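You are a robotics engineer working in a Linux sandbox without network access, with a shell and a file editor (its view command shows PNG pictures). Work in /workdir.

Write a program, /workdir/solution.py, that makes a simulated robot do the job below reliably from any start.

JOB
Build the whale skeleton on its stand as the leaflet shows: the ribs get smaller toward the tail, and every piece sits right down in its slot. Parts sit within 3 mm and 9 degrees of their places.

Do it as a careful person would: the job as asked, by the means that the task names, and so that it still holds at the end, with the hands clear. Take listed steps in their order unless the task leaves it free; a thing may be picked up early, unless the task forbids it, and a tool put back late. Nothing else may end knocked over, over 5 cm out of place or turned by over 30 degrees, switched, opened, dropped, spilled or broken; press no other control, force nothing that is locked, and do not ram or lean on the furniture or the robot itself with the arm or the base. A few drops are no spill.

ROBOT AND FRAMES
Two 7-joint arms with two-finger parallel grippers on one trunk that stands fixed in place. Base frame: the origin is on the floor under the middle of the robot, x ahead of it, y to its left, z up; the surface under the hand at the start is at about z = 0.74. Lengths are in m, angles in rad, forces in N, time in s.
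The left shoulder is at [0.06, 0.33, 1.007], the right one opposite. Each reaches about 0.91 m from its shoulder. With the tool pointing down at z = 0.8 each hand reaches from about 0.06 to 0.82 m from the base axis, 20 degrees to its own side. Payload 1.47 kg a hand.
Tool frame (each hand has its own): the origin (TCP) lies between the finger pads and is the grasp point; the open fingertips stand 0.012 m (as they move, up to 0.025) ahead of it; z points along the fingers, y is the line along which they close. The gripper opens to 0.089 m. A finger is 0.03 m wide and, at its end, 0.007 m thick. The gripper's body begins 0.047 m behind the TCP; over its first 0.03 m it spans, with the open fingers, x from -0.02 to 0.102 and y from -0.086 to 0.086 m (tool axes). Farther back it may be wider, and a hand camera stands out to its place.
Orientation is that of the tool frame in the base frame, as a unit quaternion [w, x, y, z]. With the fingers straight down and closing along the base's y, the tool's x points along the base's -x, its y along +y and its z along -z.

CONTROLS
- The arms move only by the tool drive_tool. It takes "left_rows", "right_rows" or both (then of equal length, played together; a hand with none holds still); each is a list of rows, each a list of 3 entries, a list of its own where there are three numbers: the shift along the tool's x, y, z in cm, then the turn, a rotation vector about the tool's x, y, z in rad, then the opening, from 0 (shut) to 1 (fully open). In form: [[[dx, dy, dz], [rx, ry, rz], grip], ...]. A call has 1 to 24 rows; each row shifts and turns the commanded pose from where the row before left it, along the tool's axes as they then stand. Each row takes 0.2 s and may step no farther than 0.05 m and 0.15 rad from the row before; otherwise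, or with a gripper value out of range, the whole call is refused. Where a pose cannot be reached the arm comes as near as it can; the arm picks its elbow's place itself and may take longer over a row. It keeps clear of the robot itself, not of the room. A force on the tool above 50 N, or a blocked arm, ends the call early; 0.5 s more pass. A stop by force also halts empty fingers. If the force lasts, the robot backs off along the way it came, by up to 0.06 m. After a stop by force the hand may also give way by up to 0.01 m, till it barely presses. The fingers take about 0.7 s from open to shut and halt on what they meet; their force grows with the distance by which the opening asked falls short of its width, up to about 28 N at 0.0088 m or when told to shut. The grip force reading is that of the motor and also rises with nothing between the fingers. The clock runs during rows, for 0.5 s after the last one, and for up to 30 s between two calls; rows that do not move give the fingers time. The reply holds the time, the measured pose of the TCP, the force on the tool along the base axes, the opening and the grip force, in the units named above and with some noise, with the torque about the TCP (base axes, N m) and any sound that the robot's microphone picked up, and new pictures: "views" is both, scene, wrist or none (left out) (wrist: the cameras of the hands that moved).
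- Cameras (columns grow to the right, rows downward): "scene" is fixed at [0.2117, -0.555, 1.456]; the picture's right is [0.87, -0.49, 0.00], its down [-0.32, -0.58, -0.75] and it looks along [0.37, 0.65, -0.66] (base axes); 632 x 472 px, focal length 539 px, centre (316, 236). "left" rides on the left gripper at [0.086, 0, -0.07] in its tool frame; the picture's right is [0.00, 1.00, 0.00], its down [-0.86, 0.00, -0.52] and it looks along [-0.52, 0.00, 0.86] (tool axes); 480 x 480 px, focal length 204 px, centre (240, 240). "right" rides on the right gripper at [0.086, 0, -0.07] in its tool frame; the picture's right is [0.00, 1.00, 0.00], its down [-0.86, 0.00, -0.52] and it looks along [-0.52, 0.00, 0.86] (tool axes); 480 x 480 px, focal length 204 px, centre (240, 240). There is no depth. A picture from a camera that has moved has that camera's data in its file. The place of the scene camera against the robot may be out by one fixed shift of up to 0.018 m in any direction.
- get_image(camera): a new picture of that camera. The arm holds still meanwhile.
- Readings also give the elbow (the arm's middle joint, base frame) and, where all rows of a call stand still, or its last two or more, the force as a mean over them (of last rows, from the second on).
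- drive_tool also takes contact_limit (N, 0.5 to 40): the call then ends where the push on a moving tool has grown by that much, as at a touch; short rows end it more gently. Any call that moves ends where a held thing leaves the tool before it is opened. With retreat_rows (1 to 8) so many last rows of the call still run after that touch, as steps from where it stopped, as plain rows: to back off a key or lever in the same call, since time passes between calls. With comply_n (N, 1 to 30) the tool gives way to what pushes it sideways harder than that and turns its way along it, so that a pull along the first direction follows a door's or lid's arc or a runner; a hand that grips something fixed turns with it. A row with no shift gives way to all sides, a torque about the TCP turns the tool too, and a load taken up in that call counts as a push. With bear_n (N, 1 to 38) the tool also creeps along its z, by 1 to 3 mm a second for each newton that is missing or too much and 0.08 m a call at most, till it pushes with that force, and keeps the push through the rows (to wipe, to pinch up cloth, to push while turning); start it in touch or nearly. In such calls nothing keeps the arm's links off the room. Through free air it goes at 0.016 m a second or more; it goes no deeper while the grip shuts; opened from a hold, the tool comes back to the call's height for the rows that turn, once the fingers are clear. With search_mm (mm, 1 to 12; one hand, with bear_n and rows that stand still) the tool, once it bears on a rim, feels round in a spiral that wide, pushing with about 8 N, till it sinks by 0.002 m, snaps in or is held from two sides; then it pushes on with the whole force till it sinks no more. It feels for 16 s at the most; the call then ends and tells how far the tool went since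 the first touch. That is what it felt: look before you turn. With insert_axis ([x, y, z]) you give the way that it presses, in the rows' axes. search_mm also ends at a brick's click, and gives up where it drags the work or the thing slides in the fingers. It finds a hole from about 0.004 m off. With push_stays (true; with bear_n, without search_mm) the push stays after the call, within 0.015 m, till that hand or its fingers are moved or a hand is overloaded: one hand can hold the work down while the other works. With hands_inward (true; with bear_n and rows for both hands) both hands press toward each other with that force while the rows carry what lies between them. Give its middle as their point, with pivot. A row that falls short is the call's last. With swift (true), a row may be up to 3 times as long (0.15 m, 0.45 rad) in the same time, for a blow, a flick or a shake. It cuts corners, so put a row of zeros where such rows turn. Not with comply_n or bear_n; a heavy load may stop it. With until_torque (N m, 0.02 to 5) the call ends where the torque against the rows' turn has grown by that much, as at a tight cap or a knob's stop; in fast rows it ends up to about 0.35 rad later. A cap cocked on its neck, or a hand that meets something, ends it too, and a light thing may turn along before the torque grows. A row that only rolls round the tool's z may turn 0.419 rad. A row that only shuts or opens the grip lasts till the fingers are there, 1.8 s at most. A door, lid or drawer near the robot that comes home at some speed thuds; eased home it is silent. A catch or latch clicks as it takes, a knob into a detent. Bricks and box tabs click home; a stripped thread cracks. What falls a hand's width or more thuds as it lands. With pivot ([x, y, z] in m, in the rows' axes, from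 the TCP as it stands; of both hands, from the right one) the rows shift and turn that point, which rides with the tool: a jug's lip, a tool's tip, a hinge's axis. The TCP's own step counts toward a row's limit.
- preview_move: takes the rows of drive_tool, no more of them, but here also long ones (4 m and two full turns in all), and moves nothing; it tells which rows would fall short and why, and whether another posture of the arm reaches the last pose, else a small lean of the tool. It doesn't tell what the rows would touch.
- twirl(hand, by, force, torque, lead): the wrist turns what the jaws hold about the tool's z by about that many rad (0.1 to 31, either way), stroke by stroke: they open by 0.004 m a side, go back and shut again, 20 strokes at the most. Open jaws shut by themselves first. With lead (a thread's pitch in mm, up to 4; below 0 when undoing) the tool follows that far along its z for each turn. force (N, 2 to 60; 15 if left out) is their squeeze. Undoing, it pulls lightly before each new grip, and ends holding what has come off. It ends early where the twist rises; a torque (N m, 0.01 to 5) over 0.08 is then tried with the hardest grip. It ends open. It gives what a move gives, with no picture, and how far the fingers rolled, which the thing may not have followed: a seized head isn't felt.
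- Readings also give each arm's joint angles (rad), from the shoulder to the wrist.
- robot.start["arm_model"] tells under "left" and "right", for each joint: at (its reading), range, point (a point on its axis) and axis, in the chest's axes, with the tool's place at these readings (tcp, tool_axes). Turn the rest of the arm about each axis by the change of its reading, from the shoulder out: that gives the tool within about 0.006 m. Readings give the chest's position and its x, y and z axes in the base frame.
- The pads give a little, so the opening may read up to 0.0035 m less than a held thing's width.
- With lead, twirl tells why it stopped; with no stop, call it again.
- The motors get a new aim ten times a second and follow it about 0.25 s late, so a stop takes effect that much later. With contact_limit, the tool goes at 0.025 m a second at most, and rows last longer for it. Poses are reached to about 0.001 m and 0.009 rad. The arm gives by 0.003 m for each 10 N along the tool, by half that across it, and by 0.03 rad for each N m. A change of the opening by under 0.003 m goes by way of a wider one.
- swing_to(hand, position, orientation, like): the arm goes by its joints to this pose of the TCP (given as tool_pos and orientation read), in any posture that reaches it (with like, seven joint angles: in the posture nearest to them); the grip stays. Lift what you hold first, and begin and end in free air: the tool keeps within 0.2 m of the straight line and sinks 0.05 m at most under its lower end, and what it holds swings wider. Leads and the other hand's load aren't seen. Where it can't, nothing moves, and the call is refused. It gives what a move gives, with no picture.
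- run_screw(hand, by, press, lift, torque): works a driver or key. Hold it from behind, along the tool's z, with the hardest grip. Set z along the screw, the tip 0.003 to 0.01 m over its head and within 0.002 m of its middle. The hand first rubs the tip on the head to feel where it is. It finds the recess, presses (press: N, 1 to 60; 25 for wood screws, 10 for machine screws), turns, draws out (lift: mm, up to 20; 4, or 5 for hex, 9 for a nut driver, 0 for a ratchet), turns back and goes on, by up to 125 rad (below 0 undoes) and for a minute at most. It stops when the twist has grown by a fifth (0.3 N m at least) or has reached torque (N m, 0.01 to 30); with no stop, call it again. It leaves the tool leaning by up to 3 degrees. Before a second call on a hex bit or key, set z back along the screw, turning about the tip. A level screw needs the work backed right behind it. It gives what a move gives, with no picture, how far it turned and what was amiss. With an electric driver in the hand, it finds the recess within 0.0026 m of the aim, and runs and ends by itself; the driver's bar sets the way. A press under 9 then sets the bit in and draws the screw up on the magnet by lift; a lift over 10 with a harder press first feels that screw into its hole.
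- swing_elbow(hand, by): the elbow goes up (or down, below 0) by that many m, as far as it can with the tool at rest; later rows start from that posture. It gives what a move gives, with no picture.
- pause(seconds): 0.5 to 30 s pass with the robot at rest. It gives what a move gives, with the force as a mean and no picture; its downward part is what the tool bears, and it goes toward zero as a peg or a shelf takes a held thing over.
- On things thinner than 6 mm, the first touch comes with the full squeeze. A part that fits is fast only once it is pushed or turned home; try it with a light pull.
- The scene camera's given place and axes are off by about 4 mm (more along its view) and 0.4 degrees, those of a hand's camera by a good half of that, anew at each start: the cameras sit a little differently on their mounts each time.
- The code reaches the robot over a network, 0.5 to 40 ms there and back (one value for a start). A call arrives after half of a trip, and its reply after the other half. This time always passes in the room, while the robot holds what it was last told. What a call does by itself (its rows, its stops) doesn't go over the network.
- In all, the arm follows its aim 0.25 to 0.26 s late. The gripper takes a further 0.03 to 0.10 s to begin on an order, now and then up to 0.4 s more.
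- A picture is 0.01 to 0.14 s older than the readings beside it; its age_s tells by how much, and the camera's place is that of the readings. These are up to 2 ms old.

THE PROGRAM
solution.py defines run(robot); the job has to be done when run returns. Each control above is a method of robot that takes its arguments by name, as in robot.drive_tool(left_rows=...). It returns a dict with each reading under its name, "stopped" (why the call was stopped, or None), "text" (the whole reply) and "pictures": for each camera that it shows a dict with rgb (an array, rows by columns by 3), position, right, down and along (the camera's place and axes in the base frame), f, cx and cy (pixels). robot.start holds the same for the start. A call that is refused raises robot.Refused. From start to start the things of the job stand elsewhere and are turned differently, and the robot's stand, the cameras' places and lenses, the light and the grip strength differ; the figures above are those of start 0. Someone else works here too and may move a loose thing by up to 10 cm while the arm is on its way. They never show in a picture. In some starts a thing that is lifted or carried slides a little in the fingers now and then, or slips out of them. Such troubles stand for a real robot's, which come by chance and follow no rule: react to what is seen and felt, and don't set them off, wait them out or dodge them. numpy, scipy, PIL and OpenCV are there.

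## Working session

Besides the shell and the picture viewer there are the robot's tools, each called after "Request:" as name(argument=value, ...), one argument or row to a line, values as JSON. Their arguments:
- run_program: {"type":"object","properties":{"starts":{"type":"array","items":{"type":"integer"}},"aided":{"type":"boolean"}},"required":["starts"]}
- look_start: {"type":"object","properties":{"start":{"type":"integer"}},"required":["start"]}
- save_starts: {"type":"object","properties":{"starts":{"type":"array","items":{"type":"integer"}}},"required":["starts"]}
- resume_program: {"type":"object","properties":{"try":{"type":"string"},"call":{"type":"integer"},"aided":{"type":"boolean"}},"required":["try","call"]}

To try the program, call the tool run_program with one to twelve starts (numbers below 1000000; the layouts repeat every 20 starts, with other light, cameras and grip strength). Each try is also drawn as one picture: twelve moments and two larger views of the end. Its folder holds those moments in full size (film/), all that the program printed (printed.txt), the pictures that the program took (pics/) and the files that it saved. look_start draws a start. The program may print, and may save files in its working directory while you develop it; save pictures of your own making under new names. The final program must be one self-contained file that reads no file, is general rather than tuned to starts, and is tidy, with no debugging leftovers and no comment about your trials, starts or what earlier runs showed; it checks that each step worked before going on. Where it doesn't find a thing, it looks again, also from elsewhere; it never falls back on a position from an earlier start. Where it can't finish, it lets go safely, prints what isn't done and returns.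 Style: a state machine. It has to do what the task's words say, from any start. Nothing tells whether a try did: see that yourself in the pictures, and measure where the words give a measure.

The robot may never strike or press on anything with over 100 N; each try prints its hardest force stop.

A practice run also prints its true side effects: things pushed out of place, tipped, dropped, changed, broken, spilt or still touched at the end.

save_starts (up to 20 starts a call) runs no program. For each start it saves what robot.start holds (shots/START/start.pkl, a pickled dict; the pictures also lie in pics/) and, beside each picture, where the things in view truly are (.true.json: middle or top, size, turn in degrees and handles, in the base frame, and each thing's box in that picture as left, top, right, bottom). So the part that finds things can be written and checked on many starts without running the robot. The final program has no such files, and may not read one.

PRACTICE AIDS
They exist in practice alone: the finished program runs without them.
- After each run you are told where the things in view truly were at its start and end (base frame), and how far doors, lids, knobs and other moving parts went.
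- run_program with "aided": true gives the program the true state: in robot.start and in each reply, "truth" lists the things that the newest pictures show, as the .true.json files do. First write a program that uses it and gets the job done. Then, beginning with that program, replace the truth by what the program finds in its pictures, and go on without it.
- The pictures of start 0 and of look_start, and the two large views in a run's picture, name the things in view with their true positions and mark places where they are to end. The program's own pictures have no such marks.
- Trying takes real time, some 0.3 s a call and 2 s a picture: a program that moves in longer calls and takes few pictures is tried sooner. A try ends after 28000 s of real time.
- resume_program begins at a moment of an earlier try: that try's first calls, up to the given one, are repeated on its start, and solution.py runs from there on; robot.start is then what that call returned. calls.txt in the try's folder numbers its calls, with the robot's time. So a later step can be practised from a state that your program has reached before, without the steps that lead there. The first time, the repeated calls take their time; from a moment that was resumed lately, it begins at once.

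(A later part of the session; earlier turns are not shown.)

View /workdir/tmp/a.png

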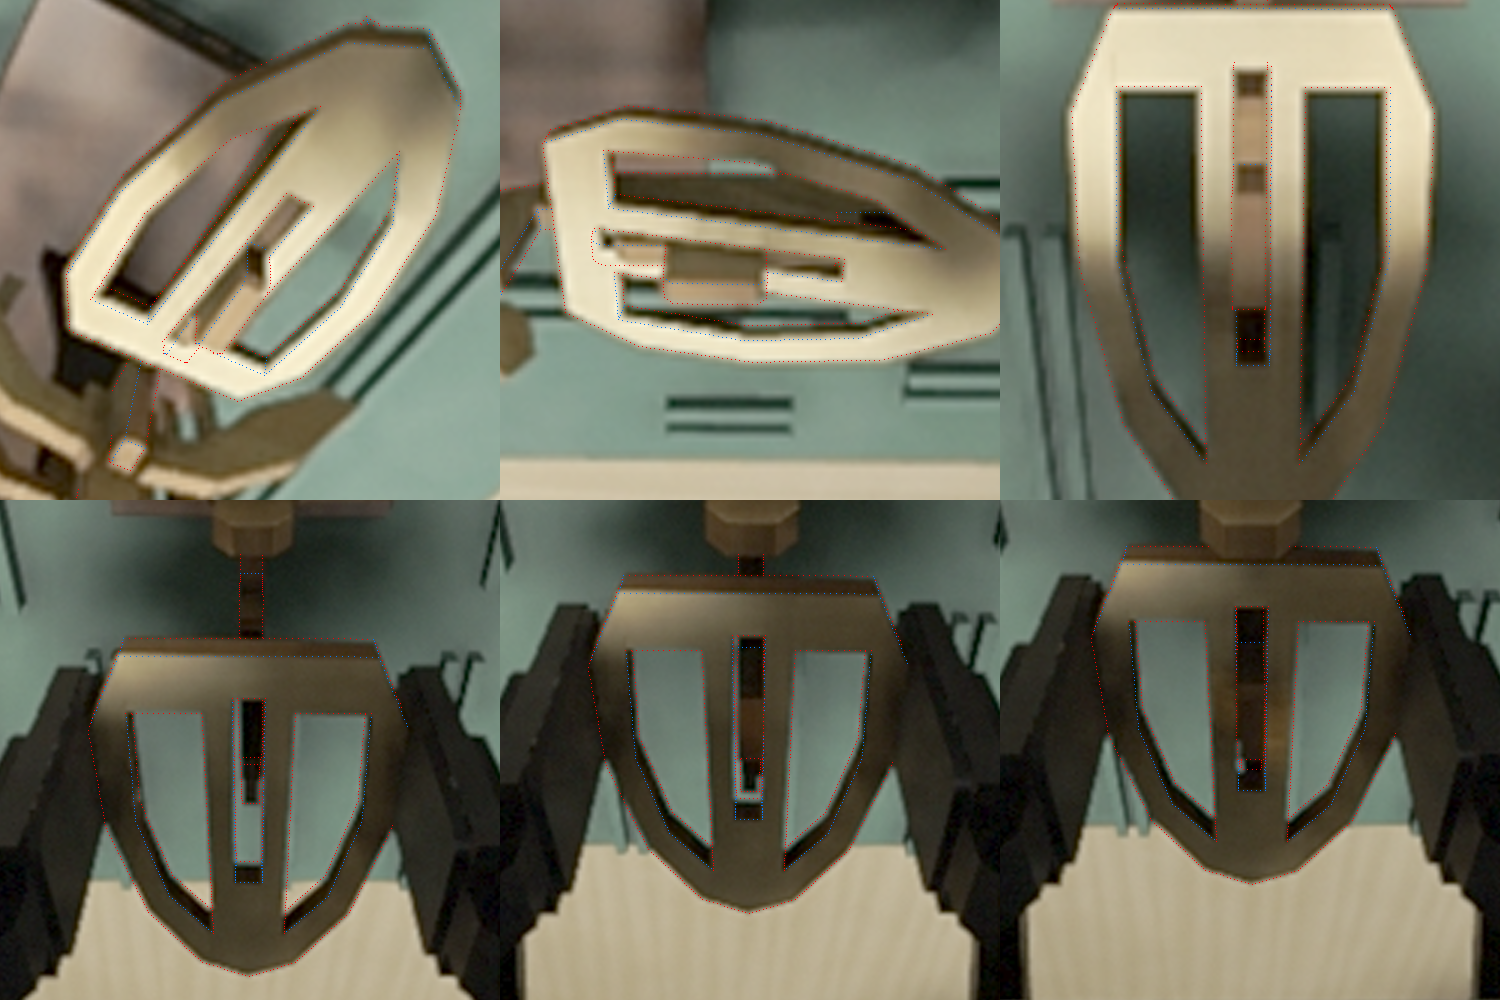

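```bash
cd /workdir && ls && wc -l src/* && cat build.sh && cat src/a_head.py src/b_geom.py src/c_kit.py
```

```text
build.sh
dev
pics
runs
shots
solution.py
src
start0
tmp
   15 src/a_head.py
   68 src/b_geom.py
  245 src/c_kit.py
   50 src/d_hand.py
  183 src/e_arm.py
  261 src/f_plan.py
  122 src/g_view.py
  194 src/h_fit.py
  205 src/i_find.py
   77 src/j_scene.py
  459 src/k_machine.py
    3 src/z_run.py
 1882 total
#!/bin/bash
# build.sh final | dev [extra files]
cd /workdir
if [ "$1" = final ]; then cat src/[a-z]_*.py > solution.py; else shift; cat src/[a-y]_*.py dev/recorder.py dev/hooks.py "$@" > solution.py; fi
python3 -c "compile(open('solution.py').read(),'s','exec')" && wc -l solution.py
"""Builds the whale skeleton on its stand.

Lengths are in mm, angles in degrees unless a name says otherwise, and poses are 4 x 4 matrices.
"""
import collections
import contextlib
import functools
import itertools

import cv2
import numpy as np
from scipy import ndimage
from scipy.spatial import cKDTree
from scipy.spatial.transform import Rotation


# ---------------------------------------------------------------- poses

UP = np.array([0.0, 0.0, 1.0])


def frame(origin=(0, 0, 0), axes=np.eye(3)):
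    pose = np.eye(4)
    pose[:3, :3] = axes
    pose[:3, 3] = origin
    return pose


def shift(x=0.0, y=0.0, z=0.0):
    return frame((x, y, z))


def turn(axis, degrees):
    return frame(axes=Rotation.from_euler(axis, degrees, degrees=True).as_matrix())


def invert(pose):
    return np.linalg.inv(pose)


def transform(pose, points):
    return points @ pose[:3, :3].T + pose[:3, 3]


def unit(vectors):
    return vectors / np.maximum(np.linalg.norm(vectors, axis=-1, keepdims=True), 1e-12)


def nudged(pose, step):
    """The pose shifted by step[:3] and turned by step[3:] (rad) along its own axes."""
    return pose @ frame(step[:3], Rotation.from_rotvec(step[3:]).as_matrix())


def offset(start, end):
    """The step that nudges start to end."""
    relative = invert(start) @ end
    return np.r_[relative[:3, 3], Rotation.from_matrix(relative[:3, :3]).as_rotvec()]


def apart(start, end):
    """Distance and angle between two poses."""
    step = offset(start, end)
    return np.linalg.norm(step[:3]), np.degrees(np.linalg.norm(step[3:]))


def raised(pose, height):
    return shift(z=height) @ pose


def subdivide(poses, length, angle):
    """The poses after the first, with more in between so that no step exceeds length or angle."""
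    steps = []
    for start, end in zip(poses, poses[1:]):
        distance, degrees = apart(start, end)
        count = max(1, int(np.ceil(max(distance / length, degrees / angle) - 1e-6)))
        steps += [nudged(start, offset(start, end) * k / count) for k in range(1, count + 1)]
    return steps


def pointing_down(position, yaw):
    """A tool pose with the fingers down and the camera toward the compass angle yaw."""
    return frame(position) @ turn('z', yaw) @ turn('x', 180)


# ---------------------------------------------------------------- the kit

BASE_HEIGHT = 22.0
RAIL_HEIGHT = 10.0
LEG_PLACE = 63.0   # from the middle of the base
LEG_HEIGHT = 91.0  # from the top of the base to where the spine rests


def cross2(a, b):
    return a[..., 0] * b[..., 1] - a[..., 1] * b[..., 0]


def mirrored(half):
    return half + [(-x, y) for x, y in half[::-1] if x]


def rectangle(half_x, half_y, y=0.0):
    return [(-half_x, y - half_y), (half_x, y - half_y), (half_x, y + half_y), (-half_x, y + half_y)]


class Plate:
    """An outline in the x-y plane, with holes, drawn out along z."""

    def __init__(self, loops, bottom=-2.5, top=2.5):
        self.bottom, self.top = bottom, top
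        loops = [np.array(loop, float) for loop in loops]
        loops = [loop if (cross2(loop, np.roll(loop, -1, 0)).sum() > 0) == (k == 0) else loop[::-1]
                 for k, loop in enumerate(loops)]
        self.loops = loops
        self.starts = np.vstack(loops)
        self.ends = np.vstack([np.roll(loop, -1, 0) for loop in loops])
        self.before = np.vstack([np.roll(loop, 1, 0) for loop in loops])

    def edges(self):
        """Start and end of each edge, and the outward normals of the two faces that meet there."""
        def at(points, z):
            return np.c_[points, np.full(len(points), z)]

        side = np.cross(unit(at(self.ends - self.starts, 0)), UP)
        previous = np.cross(unit(at(self.starts - self.before, 0)), UP)
        up = np.tile(UP, (len(side), 1))
        return np.hstack([
            [at(self.starts, self.top), at(self.ends, self.top), up, side],
            [at(self.starts, self.bottom), at(self.ends, self.bottom), -up, side],
            [at(self.starts, self.bottom), at(self.starts, self.top), side, previous]])

    def covers(self, points):
        """Whether x-y points lie on the plate."""
        start, along = self.starts, self.ends - self.starts
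        x, y = points[:, :1], points[:, 1:2]
        straddles = (start[:, 1] > y) != (self.ends[:, 1] > y)
        ahead = (along[:, 0] * (y - start[:, 1]) - (x - start[:, 0]) * along[:, 1]) * along[:, 1] > 0
        return (straddles & ahead).sum(axis=1) % 2 == 1

    def blocks(self, points, eye):
        """Whether the plate lies between the points and the eye."""
        sight = eye - points
        sight[:, 2] = np.where(np.abs(sight[:, 2]) < 1e-6, 1e-6, sight[:, 2])
        enter, leave = np.sort((np.array([[self.bottom], [self.top]]) - points[:, 2]) / sight[:, 2], axis=0)
        enter, leave = np.maximum(enter, 0.4 / np.linalg.norm(sight, axis=1)), np.minimum(leave, 1)
        first = points[:, :2] + enter[:, None] * sight[:, :2]
        run = (leave - enter)[:, None] * sight[:, :2]
        near = ((leave > enter) & (np.minimum(first, first + run) < self.starts.max(axis=0)).all(axis=1)
                & (np.maximum(first, first + run) > self.starts.min(axis=0)).all(axis=1))
        first, run, along = first[near], run[near][:, None], self.ends - self.starts
        to_edge = self.starts - first[:, None]
        divisor = cross2(run, along) + 1e-12
        on_run, on_edge = cross2(to_edge, along) / divisor, cross2(to_edge, run) / divisor
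        crosses = ((on_run > 0) & (on_run < 1) & (on_edge >= 0) & (on_edge <= 1)).any(axis=1)
        near[near] = crosses | self.covers(first)
        return near

    def rim(self, spacing):
        """Points along the outline, and the outward normals there."""
        along = self.ends - self.starts
        counts = np.ceil(np.linalg.norm(along, axis=1) / spacing).astype(int)
        edge = np.repeat(np.arange(len(along)), counts)
        share = np.concatenate([np.arange(count) / count for count in counts])
        return self.starts[edge] + share[:, None] * along[edge], unit(along[edge, ::-1] * [1, -1])

    def inside(self, spacing):
        low, high = self.starts.min(axis=0) + spacing / 2, self.starts.max(axis=0)
        grid = np.mgrid[low[0]:high[0]:spacing, low[1]:high[1]:spacing].reshape(2, -1).T
        return grid[self.covers(grid)]

    def surface(self):
        outline = np.vstack([self.rim(3.0)[0], self.inside(5.0)])
        return np.vstack([np.c_[outline, np.full(len(outline), z)] for z in (self.bottom, self.top)])


class Hold:
    """Two opposite faces to pinch: a rectangle in the x-z plane of a frame whose y is the closing line.

    The frame's z is the way that the fingers best come from; aside is the best place for the
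    rectangle's middle along the pads, toward the camera.
    """

    def __init__(self, middle, closing, approach, width, half_size, aside=0.0, cost=0.0):
        closing, approach = unit(np.array(closing, float)), np.array(approach, float)
        self.frame = frame(middle, np.array([np.cross(closing, approach), closing, approach]).T)
        self.width, self.aside, self.cost = width, aside, cost
        x, z = half_size
        self.patch = np.mgrid[0.5 - x:x, 0:1, 0.5 - z:z].reshape(3, -1).T


class Kind:
    """One shape of piece. All are cut from 5 mm sheet; z is across the sheet.

    The ledges are the heights over its seat at which it can catch on its way in.
    """

    def __init__(self, name, plates, holds=(), ledges=(), reversible=True, colour='wood'):
        self.name, self.plates, self.holds, self.ledges, self.colour = name, plates, holds, ledges, colour
        self.depth = max(ledges, default=0)
        self.twins = [np.eye(4), turn('y', 180)] if reversible else [np.eye(4)]
        self.edges = np.hstack([plate.edges() for plate in plates])
        self.surface = np.vstack([plate.surface() for plate in plates])
        self.middle = np.append(plates[0].inside(1.0).mean(axis=0), 0)
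        self.radius = np.linalg.norm(self.surface - self.middle, axis=1).max()


def cross_piece(name, wing, tab):
    """A piece that straddles the spine; its origin is the top of its notch."""
    half = [(2.8, 0), (2.8, -11.5), (4, -14), (9, -14)] + wing + [(6, 9), (6, tab - 4), (3, tab)]
    hold = Hold((0, (tab + 7) / 2, 0), (1, 0, 0), (0, -1, 0), 12, (2.5, (tab - 15) / 2), aside=8)
    return Kind(name, [Plate([mirrored(half)])], [hold], (24, 14, 10))


def notch_place(number):
    """Where the floor of one of the spine's notches is, counted from the head."""
    along = 90 - 18 * number
    return along, back_height(along) - 10


def back_height(along):
    return 29.8 - 14 * (along / 126) ** 2


def spine_outline():
    """x runs toward the head from midway between the legs, y up from the underside."""
    outline = [(-185.5, -1), (-185.5, -7.4), (-175.3, -15), (-125, -15), (-72, 0)]
    for x in (-LEG_PLACE, LEG_PLACE):
        outline += [(x + dx, y) for dx, y in mirrored([(4, 0), (2.8, 2.4), (2.8, 8)])[::-1]]
    outline += [(72.5, 0), (120, -15), (175, -15), (194.5, -5.5), (194.5, -1)]
    outline += [(143 + dx, y) for dx, y in mirrored([(25, -1), (25, 9.2), (23.2, 11), (10, 11), (10, 21.2), (8.2, 23)])]
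    outline += [(106, -1), (101, back_height(101))]
    for number in range(13):
        x, floor = notch_place(number)
        front, rear = back_height(x + 4), back_height(x - 4)
        outline += [(x + 4, front), (x + 2.8, front - 2.4), (x + 2.8, floor),
                    (x - 2.8, floor), (x - 2.8, rear - 2.4), (x - 4, rear)]
    outline += [(-135, back_height(-135)), (-142.3, -1)]
    return outline + [(-164 + dx, y) for dx, y in mirrored([(8, -1), (8, 6.2), (6.2, 8)])]


BASE = Kind('base', [Plate([rectangle(50, 140), rectangle(12.3, 2.8, LEG_PLACE), rectangle(12.3, 2.8, -LEG_PLACE)],
                           -BASE_HEIGHT, 0)], colour='stained')
LEG = Kind('leg', [Plate([mirrored([(10.8, -12), (12, -10.8), (12, 0), (20, 0), (20, 4), (10, 37), (10, 103),
                                    (4, 103), (2.8, 100.6), (2.8, 91)])])],
           [Hold((0, 87, 0), (0, 0, 1), (0, -1, 0), 5, (10, 14)),
            Hold((0, 87, 0), (1, 0, 0), (0, -1, 0), 20, (2.5, 14), cost=1)], (12,), colour='black')
SPINE = Kind('spine', [Plate([spine_outline()])],
             [Hold((x, 15, 0), (0, 0, 1), (0, -1, 0), 5, (16, 11), cost=abs(x - 6) / 40) for x in (6, -24, 36)]
             + [Hold((0, 15, 0), (0, 1, 0), (0, 0, z), 29.8, (14, 2.5), cost=1) for z in (1, -1)],
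             (20, 12, 8), reversible=False)
LARGE_RIB = cross_piece('large rib', [(10.3, -0.4), (18.9, -0.9), (28.4, -14), (31, -37), (24.8, -66), (31, -66),
                                      (37, -37.3), (34.1, -11.6), (22.1, 5), (8, 6)], 30)
MEDIUM_RIB = cross_piece('medium rib', [(10.2, -0.4), (15.2, -0.8), (22.8, -9.3), (25, -27), (20, -50), (26, -50),
                                        (31, -27.3), (28.5, -6.8), (18.3, 5), (8, 6)], 30)
SMALL_RIB = cross_piece('small rib', [(10.2, -0.4), (11.6, -1), (17.4, -5.4), (19, -17), (15.2, -34), (21.3, -34),
                                      (25, -17.5), (23, -1.3), (14.8, 5.1), (8, 6)], 30)
FLIPPERS = cross_piece('flipper piece', [(9.7, -7.2), (22, -10), (36, -30), (60, -50), (74, -50), (50, -16),
                                         (26, 2), (8, 5.6)], 26)
WIDE_BONE = cross_piece('wide tail bone', [(9.8, -6.2), (22, -4), (22, 1), (9.8, 3.1)], 32)
NARROW_BONE = cross_piece('narrow tail bone', [(9.8, -5), (12, -4), (12, 1), (10.6, 1.4)], 24)
FLUKE = Kind('fluke', [Plate([mirrored([(8, 18), (24, 8), (43, -12), (50, -28), (28, -20), (8, -20), (0, -14)]),
                              rectangle(2.8, 8.3)])],
             [Hold((side * 14.4, -4.8, 0), (side * 0.6, 0.8, 0), (0, 0, z), 32, (2.5, 2.5))
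              for side in (1, -1) for z in (1, -1)], (9,))
JAW_WINDOW = [(8, 44), (17, 30), (22, 6), (21, -22), (8, -22)]
JAW = Kind('jaw', [Plate([mirrored([(0, 62), (11, 56), (22, 36), (28, 8), (28, -18), (21, -34)]),
                          rectangle(2.8, 25.3), JAW_WINDOW, [(-x, y) for x, y in JAW_WINDOW]])],
           [Hold((0, -5, 0), (1, 0, 0), (0, 0, z), 56, (13, 2.5), aside=-4) for z in (1, -1)],
           (24, 12))
SKULL = Kind('skull', [Plate([mirrored([(0, 62), (7, 56), (16, 26), (19, 0), (27, -6), (27, -20), (12, -30)]),
                              rectangle(2.8, 10.3)]),
                       Plate([mirrored([(0, 28), (10, 14), (16, -12), (10, -28)]), rectangle(2.8, 10.3)], 2.5, 7.5)],
             [Hold((0, -13, 0), (1, 0, 0), (0, 0, -1), 54, (7, 2.5))], (12,), reversible=False)
FLAT_KINDS = (FLUKE, JAW, SKULL)

# The base's frame has its origin in the middle of the top, with y toward the whale's head.
ACROSS = turn('x', 90)
ALONG = turn('z', 90) @ ACROSS


class Step:
    """A piece to set: its kind, and its seat in the base's frame."""

    def __init__(self, name, kind, seat):
        self.name, self.kind, self.seat = name, kind, seat
        self.on_spine = kind not in (LEG, SPINE)
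        # 1 at the head and -1 at the tail where a push tips the spine over a leg, else 0
        self.overhang = np.sign(seat[1, 3]) * (self.on_spine and abs(seat[1, 3]) > LEG_PLACE)


def leaflet_steps():
    spine = shift(z=LEG_HEIGHT - 8)

    def in_notch(kind, number):
        return Step(f'{kind.name} in notch {number + 1}', kind, spine @ shift(0, *notch_place(number)) @ ACROSS)

    def on_post(kind, along, height):
        return Step(kind.name, kind, spine @ shift(0, along, height + 2.5))

    ribs = [LARGE_RIB] * 3 + [MEDIUM_RIB] * 2 + [SMALL_RIB] * 2
    bones = [WIDE_BONE] * 3 + [NARROW_BONE] * 2
    return ([Step('front leg', LEG, shift(y=LEG_PLACE) @ ACROSS), Step('rear leg', LEG, shift(y=-LEG_PLACE) @ ACROSS),
             Step('spine', SPINE, spine @ ALONG)]
            + [in_notch(kind, number) for number, kind in enumerate(ribs, 1)] + [in_notch(FLIPPERS, 0)]
            + [in_notch(kind, number) for number, kind in enumerate(bones, 8)]
            + [on_post(FLUKE, -164, -1), on_post(JAW, 143, -1), on_post(SKULL, 143, 11)])


class Piece:
    """A thing on the mat, with its pose in the robot's frame as last seen."""

    def __init__(self, kind, pose):
        self.kind, self.pose = kind, pose
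        self.step = None  # the step whose seat it sits in

    @property
    def middle(self):
        return transform(self.pose, self.kind.middle)

    @property
    def surface(self):
        return transform(self.pose, self.kind.surface)


def rails_of(piece):
    """The two rails that a piece stands between."""
    low, high = piece.kind.surface.min(axis=0), piece.kind.surface.max(axis=0)
    strip = [rectangle(max(-low[0], high[0]) + 30, RAIL_HEIGHT / 2, low[1] + RAIL_HEIGHT / 2)]
    return Piece(Kind('rails', [Plate(strip, 3, 9), Plate(strip, -9, -3)], colour='mat'), piece.pose)
```

```bash
cd /workdir && cat src/d_hand.py src/e_arm.py src/f_plan.py
```

```text
# ---------------------------------------------------------------- the hand's shape

CAMERA = frame((86, 0, -70), np.array([(0, 1, 0), (-0.8557, 0, -0.5174), (-0.5174, 0, 0.8557)]).T)
PAD_HALF_WIDTH = 16.0


def fingertip(opening):
    """How far the fingertips stand ahead of the tool's origin."""
    return -25.2 + np.sqrt(50 ** 2 - (opening / 2 - 11) ** 2)


def hand_boxes(inner, outer=None):
    """Low and high corners of boxes round the hand, as the fingers move between two openings."""
    outer = inner if outer is None else outer
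    tip = fingertip(np.clip(22, inner, outer))
    near, far = inner / 2, outer / 2
    finger = [(-12.5, near, -17, 12.5, far + 7, tip), (-15, near, -17, 15, far + 7, tip - 1.2),
              (-16, near, -17, 16, far + 7, tip - 3), (-9, near, -17, 9, far + 13, tip - 9),
              (-15, near, -30, 15, far + 24, -17), (-15, near, -45, 15, min(far + 38, 86), -30),
              (-15, near, -85, 15, min(far + 50, 86), -45)]
    other = [(x0, -y1, z0, x1, -y0, z1) for x0, y0, z0, x1, y1, z1 in finger]
    body = [(-39, -57, -190, 39, 57, -41), (-58, -18, -115, -33, 18, -72), (33, -17, -130, 106, 17, -63),
            (-70, -70, -300, 70, 70, -190)]
    return np.array(finger + other + body, float).reshape(-1, 2, 3)


def box_corners(boxes):
    picks = np.array(list(itertools.product((0, 1), repeat=3)))
    return boxes[:, picks, np.arange(3)]


def lowest_point(tool, boxes):
    return transform(tool, box_corners(boxes))[..., 2].min()


def free_advance(tool, boxes, points, margin):
    """How far the hand can go on along its z before it comes within margin of a point."""
    local = transform(invert(tool), points)
    local = local[(np.abs(local[:, :2]) < 110).all(axis=1) & (local[:, 2] < 80)][:, None]
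    within = ((local[..., :2] > boxes[:, 0, :2] - margin) & (local[..., :2] < boxes[:, 1, :2] + margin)).all(axis=2)
    within &= local[..., 2] > boxes[:, 0, 2]
    return (local[..., 2] - boxes[:, 1, 2] - margin)[within].min(initial=50.0)


def hand_touches(tool, boxes, points, margin):
    local = transform(invert(tool), points)
    local = local[(np.abs(local[:, :2]) < 110 + margin).all(axis=1) & (local[:, 2] < 26 + margin)][:, None]
    return ((local > boxes[:, 0] - margin) & (local < boxes[:, 1] + margin)).all(axis=2).any()


# ---------------------------------------------------------------- arms

class Chain:
    """The kinematics of one arm, for many postures at once."""

    ELBOW_STRAIGHT = 0.47  # rad; the controller stretches the arm no farther
    JOINT_MARGIN = 0.08

    def __init__(self, start, side):
        model = start['arm_model'][side]
        self.chest = frame(np.array(start['chest position']) * 1000, np.array(start['chest axes']).T)
        self.rest = np.array(model['at'])
        self.points = np.array(model['point']) * 1000
        self.axes = unit(np.array(model['axis']))
        self.tool = frame(np.array(model['tcp']) * 1000, np.array(model['tool_axes']).T)
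        self.low, self.high = (np.array(model['range']) + [self.JOINT_MARGIN, -self.JOINT_MARGIN]).T
        self.low[3] = self.ELBOW_STRAIGHT
        self.shoulder = transform(self.chest, self.points[0])

    def forward(self, postures):
        """Tool poses, and a point and the direction of each joint's axis."""
        count = len(postures)
        link = np.tile(self.chest, (count, 1, 1))
        points, axes = np.empty((2, count, 7, 3))
        for k, (point, axis) in enumerate(zip(self.points, self.axes)):
            points[:, k] = link[:, :3, :3] @ point + link[:, :3, 3]
            axes[:, k] = link[:, :3, :3] @ axis
            angle = (postures[:, k] - self.rest[k])[:, None, None]
            cross = np.cross(np.eye(3), axis)
            joint = np.tile(np.eye(4), (count, 1, 1))
            joint[:, :3, :3] += np.sin(angle) * cross + (1 - np.cos(angle)) * (cross @ cross)
            joint[:, :3, 3] = point - joint[:, :3, :3] @ point
            link = link @ joint
        return link @ self.tool, points, axes

    def solve(self, poses):
        """Elbow-up postures for the poses, and which of them are reached."""
        poses = np.asarray(poses)
        wrist = poses[:, :3, 3] - 200 * poses[:, :3, 2] - self.shoulder
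        postures = np.tile([0, 0.3, 0, 1.7, 0, 1.1, 0], (len(poses), 1))
        postures[:, 0] = np.arctan2(wrist[:, 1], wrist[:, 0]) * np.sign(self.axes[0, 2])
        for count in range(30):
            tool, points, axes = self.forward(postures)
            twist = Rotation.from_matrix(poses[:, :3, :3] @ tool[:, :3, :3].swapaxes(1, 2)).as_rotvec()
            if count == 0:
                postures[:, 6] = np.sum(twist * axes[:, 6], axis=1)
                continue
            error = np.c_[(poses[:, :3, 3] - tool[:, :3, 3]) / 300, twist, -0.05 * postures[:, 2] * (count < 24)]
            if count > 8 and np.abs(error[:, :6]).max() < 2e-4:
                break
            jacobian = np.zeros((len(poses), 7, 7))
            jacobian[:, :3] = np.cross(axes, tool[:, None, :3, 3] - points).swapaxes(1, 2) / 300
            jacobian[:, 3:6] = axes.swapaxes(1, 2)
            jacobian[:, 6, 2] = 0.05
            normal = jacobian.swapaxes(1, 2) @ jacobian + 2e-4 * np.eye(7)
            step = np.linalg.solve(normal, jacobian.swapaxes(1, 2) @ error[..., None])[..., 0]
            postures += step / np.maximum(1, np.abs(step).max(axis=1, keepdims=True) / 0.4)
            postures[:, 6] = (postures[:, 6] + np.pi) % (2 * np.pi) - np.pi
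            postures[:, :6] = np.clip(postures[:, :6], self.low[:6], self.high[:6])
        reached = (np.abs(error[:, :6]).max(axis=1) < 2e-3) & (np.abs(postures[:, 6]) < self.high[6])
        return postures, reached

    def can_follow(self, poses):
        """Whether the arm goes through all poses without a change of posture."""
        postures, reached = self.solve(poses)
        return reached.all() and np.abs(np.diff(postures, axis=0)).max(initial=0) < 1.0


class Setback(Exception):
    """A step did not work; the machine goes on in the state named."""

    def __init__(self, state, reason):
        super().__init__(reason)
        self.state = state


class Blocked(Setback):
    def __init__(self, reason):
        super().__init__('blocked', reason)


class Arm:
    """One arm with its gripper and camera."""

    FULL_OPENING = 89.0
    MAX_ROWS = 24

    def __init__(self, robot, side):
        self.robot, self.side = robot, side
        self.sign = 1 if side == 'left' else -1
        self.chain = Chain(robot.start, side)
        self.home = pointing_down((350, self.sign * 530, 1060), 0)
        self.mount = np.zeros(7)  # the camera's shift, turn and change of focal length
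        self.mat_tone = None      # how the camera shows the mat
        self.grasp = None         # how it holds a piece
        self.read(robot.start)
        self.aim = self.pose
        self.opening = self.FULL_OPENING

    def read(self, reply):
        w, x, y, z = reply[self.side + '_orientation']
        axes = Rotation.from_quat([x, y, z, w]).as_matrix()
        self.pose = frame(np.array(reply[self.side + '_tool_pos']) * 1000, axes)
        self.width = reply[self.side + '_gripper_width'] * 1000
        self.posture = np.array(reply[self.side + '_joint angles'])

    def look(self):
        return View(self, self.robot.get_image(camera=self.side)['pictures'][self.side])

    def drive(self, poses, **options):
        """One call with a row for each pose. Tells whether it ended at a touch."""
        steps = [offset(start, end) for start, end in zip([self.aim] + poses, poses)]
        rows = [[(step[:3] / 10).tolist(), step[3:].tolist(), self.opening / self.FULL_OPENING] for step in steps]
        reply = self.robot.drive_tool(**{self.side + '_rows': rows}, **options)
        self.read(reply)
        stopped = reply['stopped'] or ''
        short = 'out of reach' in reply['text'] or max(apart(poses[-1], self.pose)) > 6 and 'bear_n' not in options
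        if stopped:
            line = [self.aim] + subdivide([self.aim] + poses, 0.3, 0.5)
            self.aim = min(line, key=lambda pose: sum(apart(pose, self.pose)))
        else:
            self.aim = poses[-1]
        if max(apart(self.aim, self.pose)) > 3 and (stopped or short):
            self.aim = self.pose
        if self.grasp and ('left the tool' in stopped or self.width < self.grasp.width - 4):
            raise Setback('dropped', 'the piece left the fingers')
        if 'as much as was asked' in stopped:
            return True
        if stopped or short:
            raise Blocked(stopped or 'the arm fell short')
        return False

    def follow(self, poses, step=25, **options):
        """Goes through the poses in straight lines, by at most step a row. Tells whether it ended at a touch."""
        rows = subdivide([self.aim] + list(poses) + [poses[-1]], step, 7.5)
        return any(self.drive(rows[first:first + self.MAX_ROWS], **options) for first in range(0, len(rows), self.MAX_ROWS))

    def steer(self, goal, point=(0, 0, 0), step=2, **options):
        """A short move that brings a point of the tool's frame to where it is at the goal.

        About half of the arm's present error outlasts a short move, and all of its slant; both are allowed for.
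        """
        error = (self.pose - self.aim)[:3] @ np.append(point, 0.5)
        return self.follow([frame(-error) @ goal], step, **options)

    def settle(self, goal, point, step=3, **options):
        """Steers until the point is right over or under its place. Tells whether it ended at a touch."""
        for _ in range(4):
            touched = self.steer(goal, point, step, **options)
            if touched or np.linalg.norm((transform(self.pose, point) - transform(goal, point))[:2]) < 0.8:
                break
        return touched

    def slide(self, way):
        """A short, slow move sideways, bearing lightly on what lies under the hand."""
        self.follow([frame(way) @ self.aim], 0.5, bear_n=2, insert_axis=(-self.aim[2, :3]).tolist())
        self.aim = raised(self.aim, self.pose[2, 3] - self.aim[2, 3])

    def raise_elbow(self):
        with contextlib.suppress(self.robot.Refused):
            self.read(self.robot.swing_elbow(hand=self.side, by=0.3))

    def set_opening(self, opening):
        self.opening = float(np.clip(opening, 0, self.FULL_OPENING))
        self.drive([self.aim])

    def swing(self, pose):
        """Goes by the joints to the elbow-up posture for the pose. Tells whether the controller found a way."""
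        x, y, z, w = Rotation.from_matrix(pose[:3, :3]).as_quat()
        posture = self.chain.solve([pose])[0][0]
        try:
            reply = self.robot.swing_to(hand=self.side, position=(pose[:3, 3] / 1000).tolist(),
                                        orientation=[w, x, y, z], like=posture.tolist())
        except self.robot.Refused:
            return False
        self.read(reply)
        if reply['stopped'] or max(apart(pose, self.pose)) > 8:
            self.aim = self.pose
            raise Blocked(reply['stopped'] or 'the swing fell short')
        self.aim = pose
        return True


# ---------------------------------------------------------------- room to move

MARGIN = 9.0  # round a hand on its way, and round what it holds


class Space:
    """What the hands must keep clear of: points on things, a floor over the mat, and whatever stands round the mat."""

    def __init__(self, mat, points, floor):
        self.mat, self.points, self.floor = mat, points, floor
        self.top = max(floor, points[:, 2].max())
        self.tree = cKDTree(points)
        self.open_side = unit(transform(invert(mat.pose), np.zeros(3))[:2])

    def strays(self, points):
        """Whether a point leaves a funnel that opens upward from the mat, except toward the robot."""
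        local = transform(invert(self.mat.pose), points)
        beyond = np.abs(local[:, :2]) - self.mat.half_size - 50 - 0.45 * local[:, 2:]
        return ((beyond > 0) & (np.sign(local[:, :2]) * self.open_side < 0.7)).any()

    def fits(self, tool, boxes, margin, held=None):
        """Whether there is room for the hand, and for the points of what it holds."""
        corners = transform(tool, box_corners(boxes).reshape(-1, 3))
        if corners[:, 2].min() < self.floor + margin or self.strays(corners):
            return False
        if held is not None:
            points, gap = transform(tool, held), max(margin, 3)
            if points[:, 2].min() < self.floor + gap or self.tree.query(points, distance_upper_bound=gap)[0].min() < gap:
                return False
        return not hand_touches(tool, boxes, self.points, margin)

    def lets_rise(self, start, way, boxes, held=None):
        """Whether a way up from a tight place is free; the farther it leaves the plumb line, the more room it needs."""
        return all(self.fits(pose, boxes, min(MARGIN, 1 + np.linalg.norm((pose - start)[:2, 3]) / 2), held) for pose in way)

    def free_advance(self, tool, boxes, margin):
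        to_floor = (lowest_point(tool, boxes) - self.floor - 0.8) / max(-tool[2, 2], 0.05)
        return min(to_floor, free_advance(tool, boxes, self.points, margin))


def lean(tool):
    return np.degrees(np.arccos(np.clip(-tool[2, 2], -1, 1)))


def lean_and_yaw(tool):
    """Splits a tool's orientation into a yaw about the vertical and a lean (rotation vector) after it."""
    leaning = unit(np.cross(-UP, tool[:3, 2])) * np.radians(lean(tool))
    upright = Rotation.from_rotvec(-leaning).as_matrix() @ tool[:3, :3]
    return leaning, np.degrees(np.arctan2(upright[1, 0], upright[0, 0]))


def crossing(start, end, long_way):
    """Poses on the straight line between two, with the yaw going the short or the long way round."""
    (first_lean, first_yaw), (last_lean, last_yaw) = lean_and_yaw(start), lean_and_yaw(end)
    swing = (last_yaw - first_yaw + 180) % 360 - 180
    swing -= long_way * np.copysign(360, swing)
    line = end[:3, 3] - start[:3, 3]
    count = 2 + int(max(np.linalg.norm(line) / 20, abs(swing) / 7, np.linalg.norm(last_lean - first_lean) / 0.1))
    return [frame(start[:3, 3] + share * line,
                  Rotation.from_rotvec(first_lean + share * (last_lean - first_lean)).as_matrix())
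            @ pointing_down((0, 0, 0), first_yaw + share * swing) for share in np.linspace(0, 1, count)]


def drawn_up(chain, pose, rise, inward):
    """The pose raised, and drawn toward the shoulder so that the arm still reaches it."""
    toward_shoulder = unit((chain.shoulder - pose[:3, 3]) * (1 - UP))
    return frame(rise * UP + inward * min(1, rise / 60) * toward_shoulder) @ pose


def find_route(space, chain, start, end, boxes, held=None):
    """The lowest free way from start to end, as up, across and down; None if there is none."""
    def is_free(poses):
        return all(space.fits(pose, boxes, MARGIN, held) for pose in poses)

    for inward, extra in itertools.product((0, 45, 100), (0, 15, 30, 50, 75, 105, 140, 180)):
        first, last = (drawn_up(chain, pose, max(start[2, 3], end[2, 3]) + extra - pose[2, 3], inward) for pose in (start, end))
        up, down = subdivide([start, first], 10, 5), subdivide([end, last], 10, 5)[::-1]
        if not (is_free([first, last]) and space.lets_rise(start, up, boxes, held) and space.lets_rise(end, down, boxes, held)):
            continue
        for long_way in (False, True):
            across = crossing(first, last, long_way)
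            if chain.can_follow([start] + up + across + down + [end]):
                if is_free(across):
                    return [first] * 2 * (len(up) > 1) + across + [last] * 2 * (len(down) > 1) + [end]
                break
    return None


def find_climb(space, chain, pose, boxes):
    """The lowest pose over this one from which a swing is safe; None if the way up is not free."""
    rise = space.top + 60 - lowest_point(pose, boxes)
    if rise <= 0:
        return pose
    for inward in (0, 45, 100, 160):
        way = subdivide([pose, drawn_up(chain, pose, rise, inward)], 12, 5)
        if chain.can_follow(way) and space.lets_rise(pose, way, boxes):
            return way[-1]
    return None


def travel(space, arm, goal):
    """Brings the hand to the goal and tells whether there was a way.

    An empty hand makes long moves by a swing, which also brings a drifted elbow back up.
    """
    def by_rows():
        route = find_route(space, arm.chain, arm.aim, goal, boxes, arm.grasp and arm.grasp.held())
        if route:
            arm.follow(route, 22 if arm.grasp else 35)
        return bool(route)

    def by_swing():
        first, last = (find_climb(space, arm.chain, pose, boxes) for pose in (arm.aim, goal))
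        if first is None or last is None:
            return False
        if first is not arm.aim:
            arm.follow([first], 35)
        if not arm.swing(last):
            return False
        arm.follow([goal], 30)
        return True

    if arm.grasp:
        boxes = hand_boxes(arm.width)
        return by_rows()
    boxes = hand_boxes(*sorted((arm.width, arm.opening)))
    distance, degrees = apart(arm.aim, goal)
    gentle = distance < 300 and degrees < 50 and np.abs(arm.chain.solve([goal])[0][0] - arm.posture)[[2, 4, 6]].max() < 0.9
    if gentle and abs(arm.posture[2]) < 0.35:
        return by_rows() or by_swing()
    return by_swing() or by_rows()


# ---------------------------------------------------------------- grasps

HOVER = 50.0  # back along the fingers, before a grasp
ABOVE = 12.0  # over the first possible touch, before a piece goes in
DROP = 2.5    # over its seat, where a piece is let go
EASE = 6.0    # how much wider than the piece the fingers open to let go


class Grasp:
    """A way to take a piece and to set it down: the tool's pose in the piece's frame, and the piece's goal."""

    def __init__(self, piece, width, opening, tool, goal, cost):
        self.piece, self.width, self.opening, self.tool, self.goal, self.cost = piece, width, opening, tool, goal, cost
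        self.arm = None

    @property
    def take(self):
        return self.piece.pose @ self.tool

    @property
    def put(self):
        return self.goal @ self.tool

    @property
    def origin(self):
        """The piece's origin in the tool's frame."""
        return invert(self.tool)[:3, 3]

    def held(self):
        """Points of the piece in the tool's frame."""
        return transform(invert(self.tool), self.piece.kind.surface)

    def lifted(self, space):
        """The tool's pose once the piece is clear of what it rested on; None if it does not come clear."""
        poses = (raised(self.take, height) for height in range(20, 70, 8))
        return next((pose for pose in poses if space.fits(pose, hand_boxes(self.width), 3, self.held())), None)


def list_grasps(space, piece, goals):
    """All grasps that have room both where the piece is and at one of the goals."""
    grasps = []
    leans = (0, 15, -15, 30, -30, 45, -45, 60, -60, 75, -75, 90, -90)
    for hold, degrees, half_turn in itertools.product(piece.kind.holds, leans, (0, 180)):
        turned = hold.frame @ turn('y', degrees) @ turn('z', half_turn)
        if lean(piece.pose @ turned) > 70:
            continue
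        patch = transform(invert(turned) @ hold.frame, hold.patch)
        squeezed = hand_boxes(hold.width + 1.5)
        releasing = hand_boxes(hold.width, hold.width + EASE)
        for aside, play in itertools.product(hold.aside + np.arange(-20, 13, 4), (14, 7)):
            tool = turned @ shift(-aside, 0, -fingertip(hold.width))
            on_pads = np.abs(patch[:, 0] + aside) < PAD_HALF_WIDTH - 1
            if on_pads.sum() < 14:
                continue
            opening = hold.width + play
            advance = min(patch[:, 2].max() + (6 if piece.kind in FLAT_KINDS else 0.5),
                          free_advance(tool, squeezed[:14], piece.kind.surface, 0.1) + 1.0,
                          free_advance(tool, squeezed[14:], piece.kind.surface, 2.0),
                          space.free_advance(piece.pose @ tool, hand_boxes(hold.width, opening), 1.5))
            for goal in goals:
                if lean(goal @ tool) > 95:
                    continue
                reach = min(advance, space.free_advance(raised(goal @ tool, DROP), releasing, 1.0))
                area = np.sum(on_pads & (patch[:, 2] < reach))
                if area < 14 or reach < patch[:, 2].min() + 2.5:
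                    continue
                cost = (hold.cost + np.log(len(patch) / area) + abs(aside - hold.aside) / 20 + (14 - play) / 20
                        + (lean(piece.pose @ tool) / 50) ** 2 + (lean(goal @ tool) / 50) ** 2
                        + 0.05 * max(0, patch[:, 2].max() + 6 - reach))
                grasps.append(Grasp(piece, hold.width, opening, tool @ shift(z=reach), goal, cost))
    return grasps


def choose_grasp(space, arms, grasps):
    """The best of the grasps with which one arm can fetch the piece and bring it to its goal; None if there is none."""
    options = []
    for arm in arms if grasps else ():
        stations = np.array([[grasp.take, grasp.put, grasp.take @ shift(z=-HOVER),
                              raised(grasp.put, grasp.piece.kind.depth + 25)] for grasp in grasps])
        postures, reached = arm.chain.solve(stations.reshape(-1, 4, 4))
        postures = postures.reshape(-1, 4, 7)
        across = (-arm.sign * stations[..., 1, 3]).max(axis=1)
        roll = np.abs(postures[:, 0, 6] - postures[:, 1, 6])
        strain = (0.1 * roll + 0.4 * np.maximum(0, roll - 2) + 0.3 * np.maximum(0, 1.0 - postures[..., 3]).sum(axis=1)
                  + np.maximum(0, across - 100) / 400)
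        options += [(grasps[k].cost + strain[k], k, arm)
                    for k in np.flatnonzero(reached.reshape(-1, 4).all(axis=1) & (across < 290))]
    for _, k, arm in sorted(options, key=lambda option: option[0])[:30]:
        grasp = grasps[k]
        depth, releasing = grasp.piece.kind.depth, hand_boxes(grasp.width, grasp.width + EASE)
        lifted = grasp.lifted(space)
        if (lifted is not None
                and find_climb(space, arm.chain, grasp.take @ shift(z=-HOVER), hand_boxes(grasp.opening)) is not None
                and all(space.fits(raised(grasp.put, height), releasing, 0.5) for height in np.arange(DROP, depth + 30, 8))
                and find_route(space, arm.chain, lifted, raised(grasp.put, depth + ABOVE), hand_boxes(grasp.width), grasp.held())):
            grasp.arm = arm
            return grasp
    return None


# ---------------------------------------------------------------- places to look from

CLEAR_SIGHT = np.array([-0.326, 0.0, 0.945])  # tool axes; the middle of what the fingers leave of the picture


def list_lookouts(space, arm, eye, target, pitches):
    """The best few tool poses that have the camera at eye and the target well in sight."""
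    sight = unit(target - eye)
    poses = [pointing_down(eye, yaw) @ turn('y', pitch) @ shift(*-CAMERA[:3, 3])
             for yaw in range(0, 360, 15) for pitch in pitches]
    postures, reached = arm.chain.solve(poses)
    aside = np.degrees(np.arccos(np.clip([sight @ pose[:3, :3] @ CLEAR_SIGHT for pose in poses], -1, 1)))
    costs = ((aside / 15) ** 2 + (np.array([lean(pose) for pose in poses]) / 20) ** 2
             + 0.25 * np.abs(postures[:, 6] - arm.posture[6]) + np.maximum(0, np.abs(postures[:, 6]) - 2.7))
    usable = (poses[k] for k in np.argsort(costs) if reached[k] and aside[k] < 28 and arm.sign * poses[k][1, 3] > -290
              and space.fits(poses[k], hand_boxes(arm.width), 10, arm.grasp and arm.grasp.held()))
    return itertools.islice(usable, 3)


def look_from(space, arm, eye, target, pitches=(0, -15, 15, -30, 30)):
    """A list with the view from eye, or from as near to it as the arm comes; empty if it comes nowhere near."""
    for rise, inward in ((0, 0), (0, 45), (40, 45), (0, 100)):
        nearer = eye + rise * UP + inward * unit((arm.chain.shoulder - eye) * (1 - UP))
        if any(travel(space, arm, pose) for pose in list_lookouts(space, arm, nearer, target, pitches)):
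            return [arm.look()]
    return []
```

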